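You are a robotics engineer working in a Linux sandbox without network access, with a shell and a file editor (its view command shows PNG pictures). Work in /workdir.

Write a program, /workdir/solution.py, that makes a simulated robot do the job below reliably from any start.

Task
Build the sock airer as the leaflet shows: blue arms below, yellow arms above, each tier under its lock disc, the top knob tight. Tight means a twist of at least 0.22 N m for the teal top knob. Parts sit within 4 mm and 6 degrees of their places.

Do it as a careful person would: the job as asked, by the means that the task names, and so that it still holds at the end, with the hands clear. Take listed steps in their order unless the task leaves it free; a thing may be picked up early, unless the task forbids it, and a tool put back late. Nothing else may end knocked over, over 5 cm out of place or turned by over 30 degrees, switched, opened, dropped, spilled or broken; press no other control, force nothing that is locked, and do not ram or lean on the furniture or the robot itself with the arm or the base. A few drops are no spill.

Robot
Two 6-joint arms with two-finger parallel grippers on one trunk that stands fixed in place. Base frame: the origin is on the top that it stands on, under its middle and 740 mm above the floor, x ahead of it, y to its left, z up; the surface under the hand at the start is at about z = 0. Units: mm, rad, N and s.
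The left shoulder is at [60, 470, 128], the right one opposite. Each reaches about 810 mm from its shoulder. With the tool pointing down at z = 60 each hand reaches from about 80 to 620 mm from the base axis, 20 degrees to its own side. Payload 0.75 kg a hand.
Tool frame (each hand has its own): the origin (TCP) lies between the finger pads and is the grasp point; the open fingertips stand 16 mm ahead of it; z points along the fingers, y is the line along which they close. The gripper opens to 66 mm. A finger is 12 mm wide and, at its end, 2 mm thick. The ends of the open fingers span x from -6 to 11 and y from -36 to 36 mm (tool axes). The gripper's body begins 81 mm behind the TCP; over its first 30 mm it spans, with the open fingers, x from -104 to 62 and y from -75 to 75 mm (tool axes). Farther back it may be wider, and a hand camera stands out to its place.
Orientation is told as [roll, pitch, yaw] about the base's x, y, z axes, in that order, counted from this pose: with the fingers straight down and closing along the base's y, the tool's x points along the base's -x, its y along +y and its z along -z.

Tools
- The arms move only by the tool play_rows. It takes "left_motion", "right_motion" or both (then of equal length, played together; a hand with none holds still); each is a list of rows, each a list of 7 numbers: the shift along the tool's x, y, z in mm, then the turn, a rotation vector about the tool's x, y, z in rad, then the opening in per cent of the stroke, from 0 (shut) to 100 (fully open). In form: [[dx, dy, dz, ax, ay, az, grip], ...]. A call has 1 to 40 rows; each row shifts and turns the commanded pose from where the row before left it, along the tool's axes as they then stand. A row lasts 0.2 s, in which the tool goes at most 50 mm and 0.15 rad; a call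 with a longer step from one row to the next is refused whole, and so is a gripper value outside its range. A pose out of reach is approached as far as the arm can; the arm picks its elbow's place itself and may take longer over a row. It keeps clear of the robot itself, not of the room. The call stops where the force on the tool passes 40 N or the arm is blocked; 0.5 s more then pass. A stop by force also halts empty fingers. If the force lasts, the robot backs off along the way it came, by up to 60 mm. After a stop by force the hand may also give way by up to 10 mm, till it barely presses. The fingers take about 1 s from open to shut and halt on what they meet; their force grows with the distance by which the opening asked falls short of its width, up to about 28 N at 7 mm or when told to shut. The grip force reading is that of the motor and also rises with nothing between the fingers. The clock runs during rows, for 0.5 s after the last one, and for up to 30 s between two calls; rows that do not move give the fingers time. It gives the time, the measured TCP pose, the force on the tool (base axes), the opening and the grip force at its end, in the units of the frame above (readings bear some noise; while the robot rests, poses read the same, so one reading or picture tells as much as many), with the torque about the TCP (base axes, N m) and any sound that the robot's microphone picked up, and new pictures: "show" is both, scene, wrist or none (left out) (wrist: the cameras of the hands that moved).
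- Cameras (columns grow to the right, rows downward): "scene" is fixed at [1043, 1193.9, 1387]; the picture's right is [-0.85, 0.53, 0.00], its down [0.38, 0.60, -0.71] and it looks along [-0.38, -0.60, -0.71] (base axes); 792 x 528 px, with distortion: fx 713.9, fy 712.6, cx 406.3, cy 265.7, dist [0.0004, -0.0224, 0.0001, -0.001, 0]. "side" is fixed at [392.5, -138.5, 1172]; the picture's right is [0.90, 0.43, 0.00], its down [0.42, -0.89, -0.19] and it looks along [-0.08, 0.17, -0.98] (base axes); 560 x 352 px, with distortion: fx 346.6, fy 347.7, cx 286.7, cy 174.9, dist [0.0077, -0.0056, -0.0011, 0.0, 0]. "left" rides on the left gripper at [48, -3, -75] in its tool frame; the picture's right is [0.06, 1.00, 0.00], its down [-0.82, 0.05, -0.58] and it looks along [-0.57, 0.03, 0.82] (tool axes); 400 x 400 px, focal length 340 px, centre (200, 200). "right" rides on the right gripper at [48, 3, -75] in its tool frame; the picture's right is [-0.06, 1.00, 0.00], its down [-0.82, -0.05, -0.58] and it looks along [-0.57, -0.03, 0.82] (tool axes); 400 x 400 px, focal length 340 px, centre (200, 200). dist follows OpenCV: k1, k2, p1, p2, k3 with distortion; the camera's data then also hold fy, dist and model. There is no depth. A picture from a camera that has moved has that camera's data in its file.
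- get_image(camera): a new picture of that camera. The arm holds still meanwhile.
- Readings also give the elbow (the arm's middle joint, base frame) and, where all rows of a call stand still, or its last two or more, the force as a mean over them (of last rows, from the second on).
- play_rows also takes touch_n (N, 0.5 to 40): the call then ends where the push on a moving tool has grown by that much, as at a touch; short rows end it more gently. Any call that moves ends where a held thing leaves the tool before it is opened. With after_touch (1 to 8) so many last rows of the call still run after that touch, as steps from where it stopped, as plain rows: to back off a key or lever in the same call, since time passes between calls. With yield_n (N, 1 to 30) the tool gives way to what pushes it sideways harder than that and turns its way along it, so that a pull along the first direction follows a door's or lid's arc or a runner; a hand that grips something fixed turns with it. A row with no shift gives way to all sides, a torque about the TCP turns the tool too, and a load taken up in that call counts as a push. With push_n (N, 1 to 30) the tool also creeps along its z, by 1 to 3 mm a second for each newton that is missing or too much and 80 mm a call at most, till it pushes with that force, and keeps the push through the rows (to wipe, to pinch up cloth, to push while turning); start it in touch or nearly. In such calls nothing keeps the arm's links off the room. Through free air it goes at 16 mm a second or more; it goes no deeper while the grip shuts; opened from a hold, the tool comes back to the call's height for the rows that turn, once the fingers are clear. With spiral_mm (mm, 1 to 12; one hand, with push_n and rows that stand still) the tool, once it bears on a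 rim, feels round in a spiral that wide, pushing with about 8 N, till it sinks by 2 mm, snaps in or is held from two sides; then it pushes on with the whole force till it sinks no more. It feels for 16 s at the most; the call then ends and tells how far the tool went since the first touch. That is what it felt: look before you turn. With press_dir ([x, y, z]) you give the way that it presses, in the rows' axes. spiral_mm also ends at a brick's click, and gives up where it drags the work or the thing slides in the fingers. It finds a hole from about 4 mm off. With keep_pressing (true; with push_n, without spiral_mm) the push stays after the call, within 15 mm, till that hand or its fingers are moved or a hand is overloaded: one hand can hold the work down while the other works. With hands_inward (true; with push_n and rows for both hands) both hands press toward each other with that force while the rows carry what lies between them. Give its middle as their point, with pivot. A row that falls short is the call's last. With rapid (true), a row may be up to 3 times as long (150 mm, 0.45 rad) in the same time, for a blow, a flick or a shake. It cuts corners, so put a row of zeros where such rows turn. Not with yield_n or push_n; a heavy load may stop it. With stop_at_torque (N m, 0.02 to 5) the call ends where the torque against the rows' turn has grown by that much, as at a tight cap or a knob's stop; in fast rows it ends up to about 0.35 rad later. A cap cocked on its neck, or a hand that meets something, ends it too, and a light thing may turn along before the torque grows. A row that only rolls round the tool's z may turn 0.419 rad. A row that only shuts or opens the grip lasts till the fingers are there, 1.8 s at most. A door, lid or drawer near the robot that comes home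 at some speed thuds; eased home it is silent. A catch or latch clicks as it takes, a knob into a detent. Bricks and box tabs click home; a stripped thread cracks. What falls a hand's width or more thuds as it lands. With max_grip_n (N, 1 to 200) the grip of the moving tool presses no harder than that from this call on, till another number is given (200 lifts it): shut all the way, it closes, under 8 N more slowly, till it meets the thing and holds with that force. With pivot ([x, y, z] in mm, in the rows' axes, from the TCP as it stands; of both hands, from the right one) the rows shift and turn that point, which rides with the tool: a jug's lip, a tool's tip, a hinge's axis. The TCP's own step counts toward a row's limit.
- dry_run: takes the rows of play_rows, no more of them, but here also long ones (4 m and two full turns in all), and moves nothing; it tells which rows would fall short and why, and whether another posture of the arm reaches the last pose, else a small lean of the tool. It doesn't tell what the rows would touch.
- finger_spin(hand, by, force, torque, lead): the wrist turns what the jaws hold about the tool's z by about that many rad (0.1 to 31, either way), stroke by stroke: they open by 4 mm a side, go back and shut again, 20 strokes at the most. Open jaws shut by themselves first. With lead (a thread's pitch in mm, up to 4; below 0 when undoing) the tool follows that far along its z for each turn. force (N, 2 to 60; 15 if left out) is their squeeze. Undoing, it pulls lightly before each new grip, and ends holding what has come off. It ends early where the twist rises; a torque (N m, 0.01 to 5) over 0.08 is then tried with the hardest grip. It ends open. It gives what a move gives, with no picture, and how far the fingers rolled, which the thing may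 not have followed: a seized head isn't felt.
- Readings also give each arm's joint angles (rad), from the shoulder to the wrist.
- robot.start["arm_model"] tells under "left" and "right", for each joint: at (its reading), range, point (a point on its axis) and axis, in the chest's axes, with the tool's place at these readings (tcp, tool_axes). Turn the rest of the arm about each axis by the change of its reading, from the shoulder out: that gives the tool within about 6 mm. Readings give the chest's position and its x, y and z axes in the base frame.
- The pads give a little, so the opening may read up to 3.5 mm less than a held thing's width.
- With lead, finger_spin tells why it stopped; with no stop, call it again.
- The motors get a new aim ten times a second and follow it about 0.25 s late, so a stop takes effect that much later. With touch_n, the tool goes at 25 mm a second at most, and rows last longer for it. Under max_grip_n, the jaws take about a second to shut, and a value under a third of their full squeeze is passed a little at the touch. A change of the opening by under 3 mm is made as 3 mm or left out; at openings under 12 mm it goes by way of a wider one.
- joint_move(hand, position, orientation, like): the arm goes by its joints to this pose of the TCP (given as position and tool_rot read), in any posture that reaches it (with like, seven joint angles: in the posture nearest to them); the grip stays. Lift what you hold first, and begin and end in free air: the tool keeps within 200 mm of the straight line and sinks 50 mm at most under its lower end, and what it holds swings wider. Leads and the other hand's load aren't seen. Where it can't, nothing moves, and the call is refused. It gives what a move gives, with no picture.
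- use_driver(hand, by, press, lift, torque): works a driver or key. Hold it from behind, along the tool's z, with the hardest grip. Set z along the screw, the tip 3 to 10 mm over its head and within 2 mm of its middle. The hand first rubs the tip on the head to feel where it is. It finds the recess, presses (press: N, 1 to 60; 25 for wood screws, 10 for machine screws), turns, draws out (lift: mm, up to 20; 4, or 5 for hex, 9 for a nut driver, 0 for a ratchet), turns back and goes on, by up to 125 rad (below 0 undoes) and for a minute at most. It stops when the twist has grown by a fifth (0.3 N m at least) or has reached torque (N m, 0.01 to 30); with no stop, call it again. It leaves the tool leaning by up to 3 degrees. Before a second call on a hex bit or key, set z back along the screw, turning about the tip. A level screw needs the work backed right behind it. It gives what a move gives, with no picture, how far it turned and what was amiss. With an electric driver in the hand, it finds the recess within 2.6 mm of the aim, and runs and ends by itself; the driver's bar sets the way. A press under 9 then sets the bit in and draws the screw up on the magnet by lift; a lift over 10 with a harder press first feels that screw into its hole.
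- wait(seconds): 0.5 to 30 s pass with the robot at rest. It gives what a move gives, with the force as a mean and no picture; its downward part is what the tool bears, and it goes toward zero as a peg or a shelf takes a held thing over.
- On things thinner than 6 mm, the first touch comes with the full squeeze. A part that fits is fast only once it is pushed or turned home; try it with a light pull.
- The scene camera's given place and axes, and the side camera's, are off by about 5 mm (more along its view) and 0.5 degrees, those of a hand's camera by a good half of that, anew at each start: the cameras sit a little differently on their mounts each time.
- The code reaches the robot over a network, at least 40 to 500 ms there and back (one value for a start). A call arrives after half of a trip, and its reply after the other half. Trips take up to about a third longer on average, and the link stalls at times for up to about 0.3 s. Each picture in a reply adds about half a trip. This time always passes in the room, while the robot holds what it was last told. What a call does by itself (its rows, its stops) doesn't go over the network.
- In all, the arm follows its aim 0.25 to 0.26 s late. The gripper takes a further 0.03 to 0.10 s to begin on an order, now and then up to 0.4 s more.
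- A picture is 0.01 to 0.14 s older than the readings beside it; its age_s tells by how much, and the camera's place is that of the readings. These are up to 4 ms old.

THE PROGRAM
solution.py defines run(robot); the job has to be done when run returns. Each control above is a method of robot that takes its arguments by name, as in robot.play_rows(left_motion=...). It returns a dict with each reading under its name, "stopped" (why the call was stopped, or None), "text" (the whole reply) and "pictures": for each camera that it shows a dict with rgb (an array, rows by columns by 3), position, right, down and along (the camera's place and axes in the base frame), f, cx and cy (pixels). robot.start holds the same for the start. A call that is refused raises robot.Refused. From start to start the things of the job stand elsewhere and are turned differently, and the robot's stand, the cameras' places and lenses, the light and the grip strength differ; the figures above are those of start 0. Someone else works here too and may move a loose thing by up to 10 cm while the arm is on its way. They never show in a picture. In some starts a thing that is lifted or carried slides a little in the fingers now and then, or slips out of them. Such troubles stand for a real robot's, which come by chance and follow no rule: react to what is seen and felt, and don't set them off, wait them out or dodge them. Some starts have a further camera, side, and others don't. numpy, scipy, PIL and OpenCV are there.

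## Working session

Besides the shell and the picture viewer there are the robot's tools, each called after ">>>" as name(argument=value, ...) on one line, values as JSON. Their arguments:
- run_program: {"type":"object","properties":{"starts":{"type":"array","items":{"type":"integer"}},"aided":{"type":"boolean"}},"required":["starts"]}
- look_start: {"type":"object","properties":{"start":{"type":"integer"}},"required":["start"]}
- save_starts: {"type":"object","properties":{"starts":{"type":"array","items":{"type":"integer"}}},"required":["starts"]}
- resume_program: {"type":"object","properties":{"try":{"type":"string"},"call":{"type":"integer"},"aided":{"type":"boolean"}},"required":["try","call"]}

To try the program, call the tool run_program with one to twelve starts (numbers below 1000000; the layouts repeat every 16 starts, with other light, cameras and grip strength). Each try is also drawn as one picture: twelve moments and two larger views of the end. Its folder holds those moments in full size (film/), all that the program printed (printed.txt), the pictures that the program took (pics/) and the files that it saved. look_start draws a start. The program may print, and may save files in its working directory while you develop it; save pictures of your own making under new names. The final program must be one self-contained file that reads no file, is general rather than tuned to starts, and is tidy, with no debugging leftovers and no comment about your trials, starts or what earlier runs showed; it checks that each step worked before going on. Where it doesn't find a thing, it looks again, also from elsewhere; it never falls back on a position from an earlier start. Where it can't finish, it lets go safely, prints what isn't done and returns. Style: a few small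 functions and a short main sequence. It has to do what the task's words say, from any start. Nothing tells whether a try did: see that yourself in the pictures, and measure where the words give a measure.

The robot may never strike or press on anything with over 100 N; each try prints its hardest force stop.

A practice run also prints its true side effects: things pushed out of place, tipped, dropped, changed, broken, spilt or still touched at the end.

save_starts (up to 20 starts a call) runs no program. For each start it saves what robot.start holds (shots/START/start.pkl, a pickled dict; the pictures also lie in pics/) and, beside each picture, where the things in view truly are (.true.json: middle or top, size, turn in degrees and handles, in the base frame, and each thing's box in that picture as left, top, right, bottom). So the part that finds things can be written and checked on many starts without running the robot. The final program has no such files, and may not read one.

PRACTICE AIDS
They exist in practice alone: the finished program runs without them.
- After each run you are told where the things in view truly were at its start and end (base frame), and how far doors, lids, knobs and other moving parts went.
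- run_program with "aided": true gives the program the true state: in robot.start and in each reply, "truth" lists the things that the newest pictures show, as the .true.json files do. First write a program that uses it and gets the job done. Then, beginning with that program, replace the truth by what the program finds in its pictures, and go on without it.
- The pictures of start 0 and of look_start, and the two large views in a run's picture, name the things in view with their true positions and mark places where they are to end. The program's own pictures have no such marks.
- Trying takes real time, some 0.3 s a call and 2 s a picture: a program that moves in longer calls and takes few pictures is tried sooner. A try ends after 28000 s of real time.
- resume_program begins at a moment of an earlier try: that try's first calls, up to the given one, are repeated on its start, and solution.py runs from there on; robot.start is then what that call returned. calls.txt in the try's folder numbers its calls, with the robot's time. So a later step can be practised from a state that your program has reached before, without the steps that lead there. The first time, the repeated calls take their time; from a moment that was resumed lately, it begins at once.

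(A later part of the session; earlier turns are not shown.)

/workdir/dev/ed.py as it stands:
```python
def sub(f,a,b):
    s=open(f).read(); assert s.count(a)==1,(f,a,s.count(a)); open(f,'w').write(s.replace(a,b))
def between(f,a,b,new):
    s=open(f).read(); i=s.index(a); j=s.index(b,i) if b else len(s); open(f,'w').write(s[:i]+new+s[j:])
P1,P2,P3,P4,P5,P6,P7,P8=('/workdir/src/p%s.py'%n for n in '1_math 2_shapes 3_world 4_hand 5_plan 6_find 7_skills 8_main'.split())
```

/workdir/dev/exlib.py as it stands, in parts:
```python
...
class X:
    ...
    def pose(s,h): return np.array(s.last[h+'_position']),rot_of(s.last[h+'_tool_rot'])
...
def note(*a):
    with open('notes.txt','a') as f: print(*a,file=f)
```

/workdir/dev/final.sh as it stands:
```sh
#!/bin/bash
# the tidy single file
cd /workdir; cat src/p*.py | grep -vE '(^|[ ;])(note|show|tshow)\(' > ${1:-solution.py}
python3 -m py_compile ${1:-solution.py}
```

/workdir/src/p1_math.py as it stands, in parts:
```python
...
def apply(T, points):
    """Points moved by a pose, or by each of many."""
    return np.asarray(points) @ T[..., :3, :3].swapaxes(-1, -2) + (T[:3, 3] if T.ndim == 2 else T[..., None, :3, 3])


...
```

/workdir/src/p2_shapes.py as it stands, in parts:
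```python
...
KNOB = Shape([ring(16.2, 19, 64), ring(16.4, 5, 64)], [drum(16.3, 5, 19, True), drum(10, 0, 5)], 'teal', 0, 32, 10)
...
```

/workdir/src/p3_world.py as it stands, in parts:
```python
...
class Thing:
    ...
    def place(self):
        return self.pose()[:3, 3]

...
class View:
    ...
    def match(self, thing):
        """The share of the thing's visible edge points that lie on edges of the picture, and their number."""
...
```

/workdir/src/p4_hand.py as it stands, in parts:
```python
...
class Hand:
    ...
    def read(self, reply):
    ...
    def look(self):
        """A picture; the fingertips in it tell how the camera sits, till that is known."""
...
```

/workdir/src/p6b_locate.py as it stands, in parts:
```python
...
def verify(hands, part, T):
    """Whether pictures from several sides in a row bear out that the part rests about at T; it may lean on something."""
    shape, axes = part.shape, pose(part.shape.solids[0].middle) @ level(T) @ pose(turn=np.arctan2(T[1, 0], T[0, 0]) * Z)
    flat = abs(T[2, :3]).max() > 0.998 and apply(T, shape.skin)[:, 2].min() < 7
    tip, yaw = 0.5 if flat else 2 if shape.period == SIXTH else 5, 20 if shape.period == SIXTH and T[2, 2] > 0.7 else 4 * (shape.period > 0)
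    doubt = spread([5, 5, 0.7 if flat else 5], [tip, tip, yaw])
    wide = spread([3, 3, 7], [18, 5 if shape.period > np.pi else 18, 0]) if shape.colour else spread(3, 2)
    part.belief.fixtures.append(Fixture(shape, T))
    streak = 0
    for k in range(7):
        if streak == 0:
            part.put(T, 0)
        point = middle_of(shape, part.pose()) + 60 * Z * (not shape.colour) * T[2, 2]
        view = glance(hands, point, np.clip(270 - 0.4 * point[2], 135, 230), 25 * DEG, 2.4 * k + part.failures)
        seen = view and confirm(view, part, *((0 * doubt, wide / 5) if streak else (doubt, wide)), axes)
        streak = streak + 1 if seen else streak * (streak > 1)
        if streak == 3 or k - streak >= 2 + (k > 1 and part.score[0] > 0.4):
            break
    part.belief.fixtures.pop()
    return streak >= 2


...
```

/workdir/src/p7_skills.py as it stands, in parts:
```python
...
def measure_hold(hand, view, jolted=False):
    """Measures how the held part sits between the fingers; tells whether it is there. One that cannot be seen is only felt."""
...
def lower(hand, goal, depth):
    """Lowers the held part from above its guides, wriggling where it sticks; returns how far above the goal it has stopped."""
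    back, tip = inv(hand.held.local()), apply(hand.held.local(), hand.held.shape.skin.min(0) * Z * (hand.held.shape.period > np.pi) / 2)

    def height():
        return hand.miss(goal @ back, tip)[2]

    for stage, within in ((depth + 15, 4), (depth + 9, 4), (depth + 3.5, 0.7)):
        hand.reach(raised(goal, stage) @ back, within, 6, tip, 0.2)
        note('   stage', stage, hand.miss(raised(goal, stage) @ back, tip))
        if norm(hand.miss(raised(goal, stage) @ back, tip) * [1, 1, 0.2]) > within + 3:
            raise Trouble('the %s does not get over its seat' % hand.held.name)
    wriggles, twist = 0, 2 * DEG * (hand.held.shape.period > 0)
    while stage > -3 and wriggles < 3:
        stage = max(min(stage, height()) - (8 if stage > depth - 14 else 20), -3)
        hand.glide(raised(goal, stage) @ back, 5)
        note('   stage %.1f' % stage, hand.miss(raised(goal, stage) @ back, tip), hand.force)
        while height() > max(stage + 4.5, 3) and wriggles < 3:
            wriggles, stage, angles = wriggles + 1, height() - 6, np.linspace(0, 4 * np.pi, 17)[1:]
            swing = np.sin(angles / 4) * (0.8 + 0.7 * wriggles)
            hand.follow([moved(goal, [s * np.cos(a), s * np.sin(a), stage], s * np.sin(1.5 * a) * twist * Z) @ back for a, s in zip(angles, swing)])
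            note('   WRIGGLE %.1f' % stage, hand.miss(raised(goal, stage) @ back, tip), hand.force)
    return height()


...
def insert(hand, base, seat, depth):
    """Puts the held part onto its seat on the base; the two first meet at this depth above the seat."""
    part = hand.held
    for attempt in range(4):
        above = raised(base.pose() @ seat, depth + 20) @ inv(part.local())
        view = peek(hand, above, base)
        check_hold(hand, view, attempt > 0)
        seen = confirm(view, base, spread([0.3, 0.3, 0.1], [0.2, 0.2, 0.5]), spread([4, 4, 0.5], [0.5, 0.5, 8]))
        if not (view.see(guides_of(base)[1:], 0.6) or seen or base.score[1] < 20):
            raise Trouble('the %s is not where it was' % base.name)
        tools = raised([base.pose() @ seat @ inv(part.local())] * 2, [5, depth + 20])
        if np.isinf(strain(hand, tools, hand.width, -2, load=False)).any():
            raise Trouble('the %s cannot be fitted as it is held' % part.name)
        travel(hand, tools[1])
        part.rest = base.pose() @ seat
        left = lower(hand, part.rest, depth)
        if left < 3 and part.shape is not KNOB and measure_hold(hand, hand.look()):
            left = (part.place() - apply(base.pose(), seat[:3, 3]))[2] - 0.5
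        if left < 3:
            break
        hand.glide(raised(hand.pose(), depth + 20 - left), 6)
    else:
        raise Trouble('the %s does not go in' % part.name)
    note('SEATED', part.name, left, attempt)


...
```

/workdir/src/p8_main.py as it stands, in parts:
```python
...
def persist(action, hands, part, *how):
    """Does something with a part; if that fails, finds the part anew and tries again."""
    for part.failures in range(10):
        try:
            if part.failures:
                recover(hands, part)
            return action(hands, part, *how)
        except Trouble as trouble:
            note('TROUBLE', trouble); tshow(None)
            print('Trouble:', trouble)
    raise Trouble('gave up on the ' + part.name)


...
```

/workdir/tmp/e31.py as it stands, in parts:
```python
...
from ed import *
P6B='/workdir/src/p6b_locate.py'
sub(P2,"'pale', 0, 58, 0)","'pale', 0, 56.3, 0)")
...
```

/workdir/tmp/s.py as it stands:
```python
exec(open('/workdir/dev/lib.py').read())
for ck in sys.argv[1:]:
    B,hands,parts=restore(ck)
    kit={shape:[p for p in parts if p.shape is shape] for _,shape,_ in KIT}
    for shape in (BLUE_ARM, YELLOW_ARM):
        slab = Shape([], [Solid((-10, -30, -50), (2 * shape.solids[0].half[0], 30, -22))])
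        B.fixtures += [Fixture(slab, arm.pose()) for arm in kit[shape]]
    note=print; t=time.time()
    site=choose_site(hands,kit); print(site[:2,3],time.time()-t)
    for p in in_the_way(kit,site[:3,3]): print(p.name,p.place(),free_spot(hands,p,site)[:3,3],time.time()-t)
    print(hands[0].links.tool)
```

```bash
cd /workdir && python3 - <<'EOF'
import sys; sys.path.insert(0,'dev')
from ed import *
sub(P7,'''            note('   WRIGGLE %.1f' % stage''','''            wriggles -= int(height() < stage + 2)
            note('   WRIGGLE %.1f' % stage''')
sub(P7,'''        left = lower(hand, part.rest, depth)
        if left < 3 and part.shape is not KNOB and measure_hold(hand, hand.look()):
            left = (part.place() - apply(base.pose(), seat[:3, 3]))[2] - 0.5
        if left < 3:
''','''        left, slack = lower(hand, part.rest, depth), 0.7 * attempt + (3 if part.shape.period > np.pi else np.clip(depth / 4, 3, 7))
        if left < slack and part.shape is not KNOB and measure_hold(hand, hand.look()):
            left = (part.place() - apply(base.pose(), seat[:3, 3]))[2] - 0.5
        if left < slack:
''')
sub('/workdir/src/p6b_locate.py','''        streak = streak + 1 if seen else streak * (streak > 1)
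''','''        sunk = apply(part.pose(), shape.skin)[:, 2].min() < -5
        streak = 0 if sunk else streak + 1 if seen else streak * (streak > 1)
''')
sub(P8,"for part.failures in range(10):","for part.failures in range(14):")
EOF
grep -h FOUND runs/0[23]*/notes.txt | wc -l; grep -h -A40 'GONE' runs/02[6-9]*/notes.txt runs/03*/notes.txt >/dev/null; python3 - <<'EOF'
import glob,re
for f in sorted(glob.glob('/workdir/runs/0[23]*/notes.txt')):
    if int(f.split('/')[-2][:3])<26: continue
    name=None; out=[]
    L=open(f).read().split('\n')
    for i,l in enumerate(L):
        m=re.match(r'\[\d+\] GONE (.*?) \[',l)
        if m: name=m[1]
        m=re.match(r'\[\d+\] FOUND \[(.*?)\] (\S+)',l)
        if m:
            nxt=next((x for x in L[i:] if 'TROUBLE' in x or 'lifted' in x or 'CHECKPOINT' in x),'')
            out.append('%s z%.0f t%.0f%s'%(name.split()[0][:5]+name.split()[-1][0],float(m[1].split()[2]),float(m[2]),'!' if 'TROUBLE' in nxt else ''))
    if out: print(f.split('/')[-2][:3],f.split('start')[1][:2],', '.join(out))
EOF
```

```text
126
026 16 hubh z-1 t0, bluea z50 t1
026 18 footf z-0 t0, bluea z50 t1, hubh z1 t0
026 19 lockd z0 t1, bluea z49 t1, bluea z50 t1
026 22 yelloa z23 t39
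026 23 hubh z0 t0
026 25 hubh z3 t0
026 28 lockd z1 t0, yelloa z49 t49
028 27 lockd z-0 t0!, lockd z0 t0, footf z-0 t0, hubh z0 t0
028 31 hubh z-0 t0
028 32 bluea z45 t5!
028 34 hubh z1 t0, bluea z175 t4
028 35 bluea z35 t23, yelloa z42 t7!, yelloa z41 t7, yelloa z7 t96!, yelloa z9 t82!, yelloa z7 t94!
028 36 lockd z1 t0
028 37 lockd z1 t0
028 38 hubh z0 t0, hubh z2 t0, knobk z1 t2
028 39 bluea z50 t1, yelloa z51 t3!, yelloa z49 t2!, yelloa z50 t1!, yelloa z51 t1, yelloa z42 t20!
028 41 bluea z50 t0, yelloa z3 t93!, yelloa z5 t82!, yelloa z9 t82!, yelloa z10 t85!, yelloa z9 t83!, yelloa z4 t90
030 39 lockd z-0 t0, bluea z50 t1, knobk z1 t3, knobk z3 t2, knobk z4 t5!, knobk z-15 t68!, knobk z7 t8!, knobk z-1 t45!
030 41 hubh z1 t0, hubh z1 t0
030 43 lockd z0 t0!, lockd z1 t0, yelloa z49 t1
030 45 lockd z0 t0, knobk z2 t1, knobk z328 t15, knobk z-0 t1, knobk z336 t46!
030 46 footf z0 t0
030 47 yelloa z50 t0, knobk z2 t1
030 49 bluea z5 t89!, bluea z7 t96!, bluea z6 t82!, bluea z7 t93!, bluea z6 t87, bluea z5 t93, shortp z16 t1, yelloa z8 t84, yelloa z24 t28!, yelloa z7 t93!, yelloa z6 t93!, yelloa z10 t78, yelloa z7 t84!, yelloa z7 t85!
033 39 lockd z-0 t0
033 45 footf z0 t0, knobk z101 t76!, knobk z105 t35, knobk z96 t7!, knobk z104 t36
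033 49 shortp z16 t0
033 52 longp z17 t0
033 55 lockd z0 t0, yelloa z51 t1
033 59 footf z-0 t0
037 67 yelloa z50 t0, yelloa z44 t0, yelloa z17 t91
039 72 shortp z15 t1
039 76 knobk z325 t1
039 77 lockd z0 t0
039 78 bluea z173 t2
039 79 bluea z50 t0
039 81 lockd z0 t0
039 82 bluea z50 t0, bluea z29 t91, bluea z6 t90, bluea z27 t4!, bluea z3 t4!, bluea z5 t90, yelloa z17 t62, yelloa z27 t30!, yelloa z36 t19!, yelloa z25 t9!, yelloa z5 t90, yelloa z50 t0, yelloa z7 t88
```

```bash
cd /workdir && bash dev/final.sh && python3 dev/undef.py solution.py; wc -l solution.py; awk 'length>150' solution.py; grep -nE 'truth|open\(|pickle|DBG|start [0-9]|trial' solution.py; sed -n 1,30p solution.py; cat src/p6_find.py
```

```text
checked
1788 solution.py
"""Builds the sock airer: foot, dish, long pole, hub, blue arms, disc, short pole, hub, yellow arms, disc, knob.

Units are mm and rad. A pose is a 4 x 4 matrix in the base frame.
"""
import contextlib
import functools
import itertools

import cv2
import numpy as np
from scipy.linalg import block_diag
from scipy.optimize import linear_sum_assignment
from scipy.sparse.csgraph import dijkstra
from scipy.spatial import ConvexHull
from scipy.spatial.transform import Rotation

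DEG = np.pi / 180
SIXTH = np.pi / 3
X, Y, Z = np.eye(3)
norm, inv = np.linalg.norm, np.linalg.inv


class Trouble(Exception):
    """A step did not work."""


# ---------------------------------------------------------------- geometry

def skew(v):
    return np.array([[0, -v[2], v[1]], [v[2], 0, -v[0]], [-v[1], v[0], 0]])

# ---------------------------------------------------------------- finding the parts

TABLE = np.array([[-180, -600], [560, 620]])
SWEEP = [(200, 0, 0, 10), (390, 70, 70, 10), (340, 330, -60, 0), (270, 500, 140, 20), (190, 260, 0, 15), (10, 220, 100, 0)]
CELL = 2.0
RACK_PITCH = 44


def likeness(view, colour):
    """How well each pixel has this colour, from 0 to 1."""
    def rise(value, low, high):
        return np.clip((value - low) / (high - low), 0, 1)

    r, g, b = np.moveaxis(view.image + 1, -1, 0)
    hue = (g - b) / np.maximum(r - b, 12)
    view.camera.tints.append(np.median(np.r_[hue[(r > 1.25 * b) & (hue < 0.62) & (r > 60)], 0.45]))
    hue = hue - np.percentile(view.camera.tints, 30)
    return {'pale': rise(b / r, 0.74, 0.86) * rise(b / r, 1.45, 1.3) * rise(g, 50, 70),
            'teal': rise(g / r, 1.1, 1.3) * rise(b / g, 1.18, 1.08),
            'blue': rise(b / r, 1.15, 1.35) * rise(b / g, 1.05, 1.15),
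            'yellow': rise(hue, 0.14, 0.28) * rise((g - b) / r, 0.15, 0.25) * rise(r / g, 0.9, 1),
            'wood': rise(hue, 0.04, 0.1) * rise(b / r, 0.8, 0.72)}[colour].astype(np.float32)


def scan(view, shape, rest):
    """Poses, like rest but for place and yaw, where the picture has the shape's colour and size, and whether it shows it all."""
    solid, eye = shape.solids[0], view.camera.pose()
    middle = apply(rest, solid.middle)
    floor = np.stack(np.meshgrid(*[np.arange(*span, CELL) for span in TABLE.T], [middle[2] + solid.half[2] / 2], indexing='ij'), -1)[:, :, 0]
    pixels = view.project(floor, eye)
    shown = clear_of(view.mask, pixels).astype(np.float32)
    colour = view.sample(pixels, likeness(view, shape.colour)) * shown
    steps = np.arange(-(count := int((norm(solid.half[:2]) + solid.radius + 14) / CELL)), count + 1) * CELL
    j, i, wide, high = cv2.boundingRect((cv2.blur(colour, (4, 4)) > 0.5).astype(np.uint8))
    floor, shown, colour = (a[max(0, i - count):i + high + count, max(0, j - count):j + wide + count] for a in (floor, shown, colour))
    patch = np.stack(np.meshgrid(steps, steps, [0], indexing='ij'), -1)[:, :, 0]
    scores, whole, yaws = [], [], [0.0] if solid.radius else np.arange(0, np.pi, (10 if shape is HOLDER else 4) * DEG)
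    for yaw in yaws:
        out = Solid(-solid.half - 99 * Z, solid.half + 99 * Z, solid.radius).distance(patch @ spin(2, yaw))
        core, band = ((a / a.sum()).astype(np.float32) for a in (out < 0, (out > 2) & (out < 12)))
        inner, outer, inner_shown, outer_shown = (cv2.filter2D(a, -1, k, borderType=0) for a in (colour, shown) for k in (core, band))
        scores.append((inner - outer * inner_shown / (outer_shown + 0.01)) / np.sqrt(inner_shown.clip(0.3)))
        whole.append(outer_shown > (0.985 if shape.period > np.pi else 0.7))
    best, found = np.max(scores, 0), []
    peaks = np.argwhere((best > 0.4) & (best == cv2.dilate(best, np.ones((13, 13)))))
    for i, j in sorted(peaks, key=lambda peak: -best[tuple(peak)])[:8]:
        k = np.argmax([score[i, j] for score in scores])
        found.append((best[i, j], pose(floor[i, j] * [1, 1, 0], yaws[k] * Z) @ pose(-middle * [1, 1, 0]) @ rest, whole[k][i, j]))
    return found


def middle_of(shape, T):
    return apply(T, shape.solids[0].middle)


def vacant(belief, shape, T):
    """Whether the middle of a shape at this pose is clear of all that is known."""
    middle = middle_of(shape, T)
    column = middle + np.outer([-20, 0, 20], Z) * (middle[2] > 25)
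    return all(other.shape.distance(apply(inv(other.pose()), column)).min() > (-1 if other.shape is ROOM else 14)
               for other in belief.things + belief.fixtures[:1])


def poles_seen(view, holder, poles):
    """Tries both ways in which the poles may stand on their holder."""
    belief, tries = view.belief, []
    start = belief.state()
    for side in (35, -35):
        belief.go_back(start)
        for pole in poles:
            pole.put(pose((side if pole.shape is LONG_POLE else -side, 0, 16)), spread([0.7, 0.7, 0.2], [0.2, 0.2, 3]), holder)
        view.see(poles, 0.4, 6)
        tries.append((min(pole.score[0] for pole in poles), belief.state(), [pole.base for pole in poles]))
    worse, better = sorted(tries, key=lambda t: t[0])
    if better[0] < max(0.45, worse[0] + 0.15):
        return False
    belief.go_back(better[1])
    for pole, base in zip(poles, better[2]):
        pole.base = base
    belief.things += poles
    return True


def discover(view, parts):
    """Looks in the picture for those of the parts whose place is not known; returns places worth a better look."""
    belief, leads = view.belief, []
    poles = [part for part in parts if not part.shape.colour and part not in belief.things]
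    for shape in dict.fromkeys(part.shape for part in parts if part.shape.colour):
        missing = [part for part in parts if part.shape is shape and part not in belief.things]
        for score, T, whole in scan(view, shape, pose(50 * Z * (shape.period > np.pi))) if missing else ():
            if missing and vacant(belief, shape, T):
                missing[0].put(T, spread([40, 40, 0.3], [0.3, 0.3, {0: 0, SIXTH: 20}.get(shape.period, 3)]))
                before, least = belief.state(), 0.78 if shape is DISC else 0.5 if shape in (HOLDER, FOOT, DISH, KNOB) else 0.65
                if whole and view.see(missing[:1], least, 12) and (shape is not HOLDER or poles_seen(view, missing[0], poles)):
                    belief.things.append(missing.pop(0))
                    leads += [(0.4, shape, T @ pose(side * RACK_PITCH * Y)) for side in (1, -1) if shape.period > np.pi]
                else:
                    belief.go_back(before)
                    leads.append((score, shape, T))
    return leads


def glance(hands, point, *how):
    """A picture of a point by the nearer hand that can take it, with all known things in it measured."""
    for hand in sorted(hands, key=lambda hand: norm(hand.links.shoulder - point)):
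        try:
            view = look_at(hand, point, *how)
        except Trouble:
            continue
        view.see([thing for thing in hand.belief.things if thing.shape.colour])
        return view
    return None


def confirm(view, part, doubt, wide, about=np.eye(4)):
    """Measures a part that should be in view; if it does not fit well at once, a wider search may find a clearly better fit."""
    start, tries = part.belief.state(), []
    for more, handicap in ((doubt, 0), (doubt + wide, 0.12)):
        part.belief.go_back(start)
        part.loosen(more, about)
        if view.see([part], 0.4 if part.shape is KNOB or not part.shape.colour and part.failures else 0.55):
            tries.append((part.score[0] - handicap, part.belief.state()))
        if part.score[0] > (0.5 if part.shape is KNOB and part.parent else 0.75):
            break
    part.belief.go_back(max(tries, key=lambda t: t[0])[1] if tries else start)
    return bool(tries)


def sweep(hands, lap):
    """Pictures of the whole table; each lap takes them from other sides."""
    for hand, side in zip(hands, (1, -1)):
        for x, y, turn, slant in SWEEP:
            point = np.array([x, side * y, 0.0])
            yield glance([hand], point, 380, slant * DEG, np.arctan2(*(point - hand.links.shoulder)[1::-1]) + side * turn * DEG + 2 * lap)


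def follow_up(hands, parts, leads, visited, count):
    """Pictures of the places that are most likely to hold one of the parts that are missing."""
    belief = hands[0].belief
    for _ in range(count):
        leads[:] = [(score, shape, T) for score, shape, T in leads
                    if any(part.shape is shape and part not in belief.things for part in parts) and vacant(belief, shape, T)]
        if leads:
            visits = [sum(norm(middle_of(shape, T) - point) < 30 for point in visited) for _, shape, T in leads]
            k = np.argmax([lead[0] - 0.3 * n for lead, n in zip(leads, visits)])
            _, shape, T = leads.pop(k) if visits[k] else leads[k]
            visited.append(middle_of(shape, T))
            high = shape is HOLDER
            yield glance(hands, visited[-1] + 70 * high * Z, 330, 20 * DEG * (high or visits[k] > 0), CHANCE.uniform(0, 7) if visits[k] else None)


def search(hands, parts, leads=()):
    """Looks over the table, and closer at all that may be a part, till the place of each part is known. Leads given come first.
    A lap that falls short may have taken a hub for a disc, so the next one seeks the discs anew."""
    belief, leads, visited = hands[0].belief, list(leads), []
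    for lap in range(4):
        belief.things = [thing for thing in belief.things if thing not in parts or thing.shape is not DISC]
        for view in itertools.chain(follow_up(hands, parts, leads, visited, 4), sweep(hands, lap), follow_up(hands, parts, leads, visited, 20)):
            leads += discover(view, parts) if view else []
            missing = [part.name for part in parts if part not in belief.things]
            if not missing:
                return
    raise Trouble('cannot find the ' + ', '.join(missing))


def orient(hands, arms):
    """Turns each arm's frame so that it begins at the end under which the tab is seen."""
    for arm in arms:
        for attempt in range(6):
            if abs(arm.vote) < 0.3:
                heading = yaw_of(arm.pose()) + np.pi / 2 + np.pi * attempt
                view = glance(hands, middle_of(arm.shape, arm.pose()), 350, 35 * DEG, heading)
                for other in arms if view else ():
                    other.vote += tab_vote(view, other)
        if abs(arm.vote) < 0.3:
            raise Trouble('cannot tell the ends of a %s apart' % arm.name)
    for arm in arms:
        if arm.vote < 0:
            arm.put(arm.pose() @ pose(2 * arm.shape.solids[0].middle * X, np.pi * Z), spread([1, 1, 0.3], 0.3))
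            arm.vote *= -1


def tab_vote(view, arm):
    """Sets the arm's ends by a picture from its side, and tells how much more its first end looks like the tab than the other does."""
    T, eye, bar = arm.pose(), view.camera.pose(), arm.shape.solids[0]
    sight, shifts = unit(apply(inv(T), eye[:3, 3]) - bar.middle), np.arange(-14, 14.1)
    ends = np.array([(side * (bar.half[0] + out), 0, 5) for out in (-4, -2, 2, 4) for side in (-1, 1)]) + bar.middle
    pixels = view.project(apply(T, ends + shifts[:, None, None] * X), eye)
    if arm.score[0] < 0.45 or abs(sight[1]) < 0.4 or not clear_of(view.mask, pixels[8:-8]).all():
        return 0.0
    fits = view.sample(pixels, likeness(view, arm.shape.colour)) @ np.repeat([1, -1], 4)
    shift = shifts[fits > fits.max() - 0.5].mean()
    if abs(shift) > 2:
        arm.put(T := T @ pose(shift * X), spread([1.5, 1, 0.3], 0.3))
    tab = np.array([(x, 3.7 * np.sign(sight[1]), z) for x in (-2, 0, 2) for z in (-14, -12, -10)])
    patches = [tab, tab * [-1, 1, 1] + 2 * bar.middle * X, tab * [9, 1.2, 0] + bar.middle - Z]
    tones = np.log(view.sample(view.project(apply(T, patches), eye)).mean(1) + 8)
    first, other = norm((tones - 0.8 * tones.mean(1, keepdims=True))[:2] - (tones[2] - 0.8 * tones[2].mean()), axis=1)
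    return (other - first) / (other + first + 0.1)


def inspect(hands, part):
    """Measures a part, and its turn, from close by; the shiny ones show well only from some sides."""
    for attempt in range(8):
        part.loosen(spread([2, 2, 0.1], [0.1, 0.1, 15 * (part.shape.period == SIXTH)]))
        glance(hands, part.place() + part.shape.top * Z, 135, (20 + 15 * (attempt % 2)) * DEG, 2.4 * attempt if attempt else None)
        if part.score[0] > 0.72 - 0.03 * attempt:
            return
    raise Trouble('cannot see the %s well' % part.name)


def align(hands, thing):
    """Has each hand look at the thing from close by, so that both agree on where it is."""
    for hand in hands:
        hand.belief.blur(hand.index, ARM_DOUBT / 6)
        glance([hand], thing.place() + thing.shape.top * Z, 170, 20 * DEG)
```

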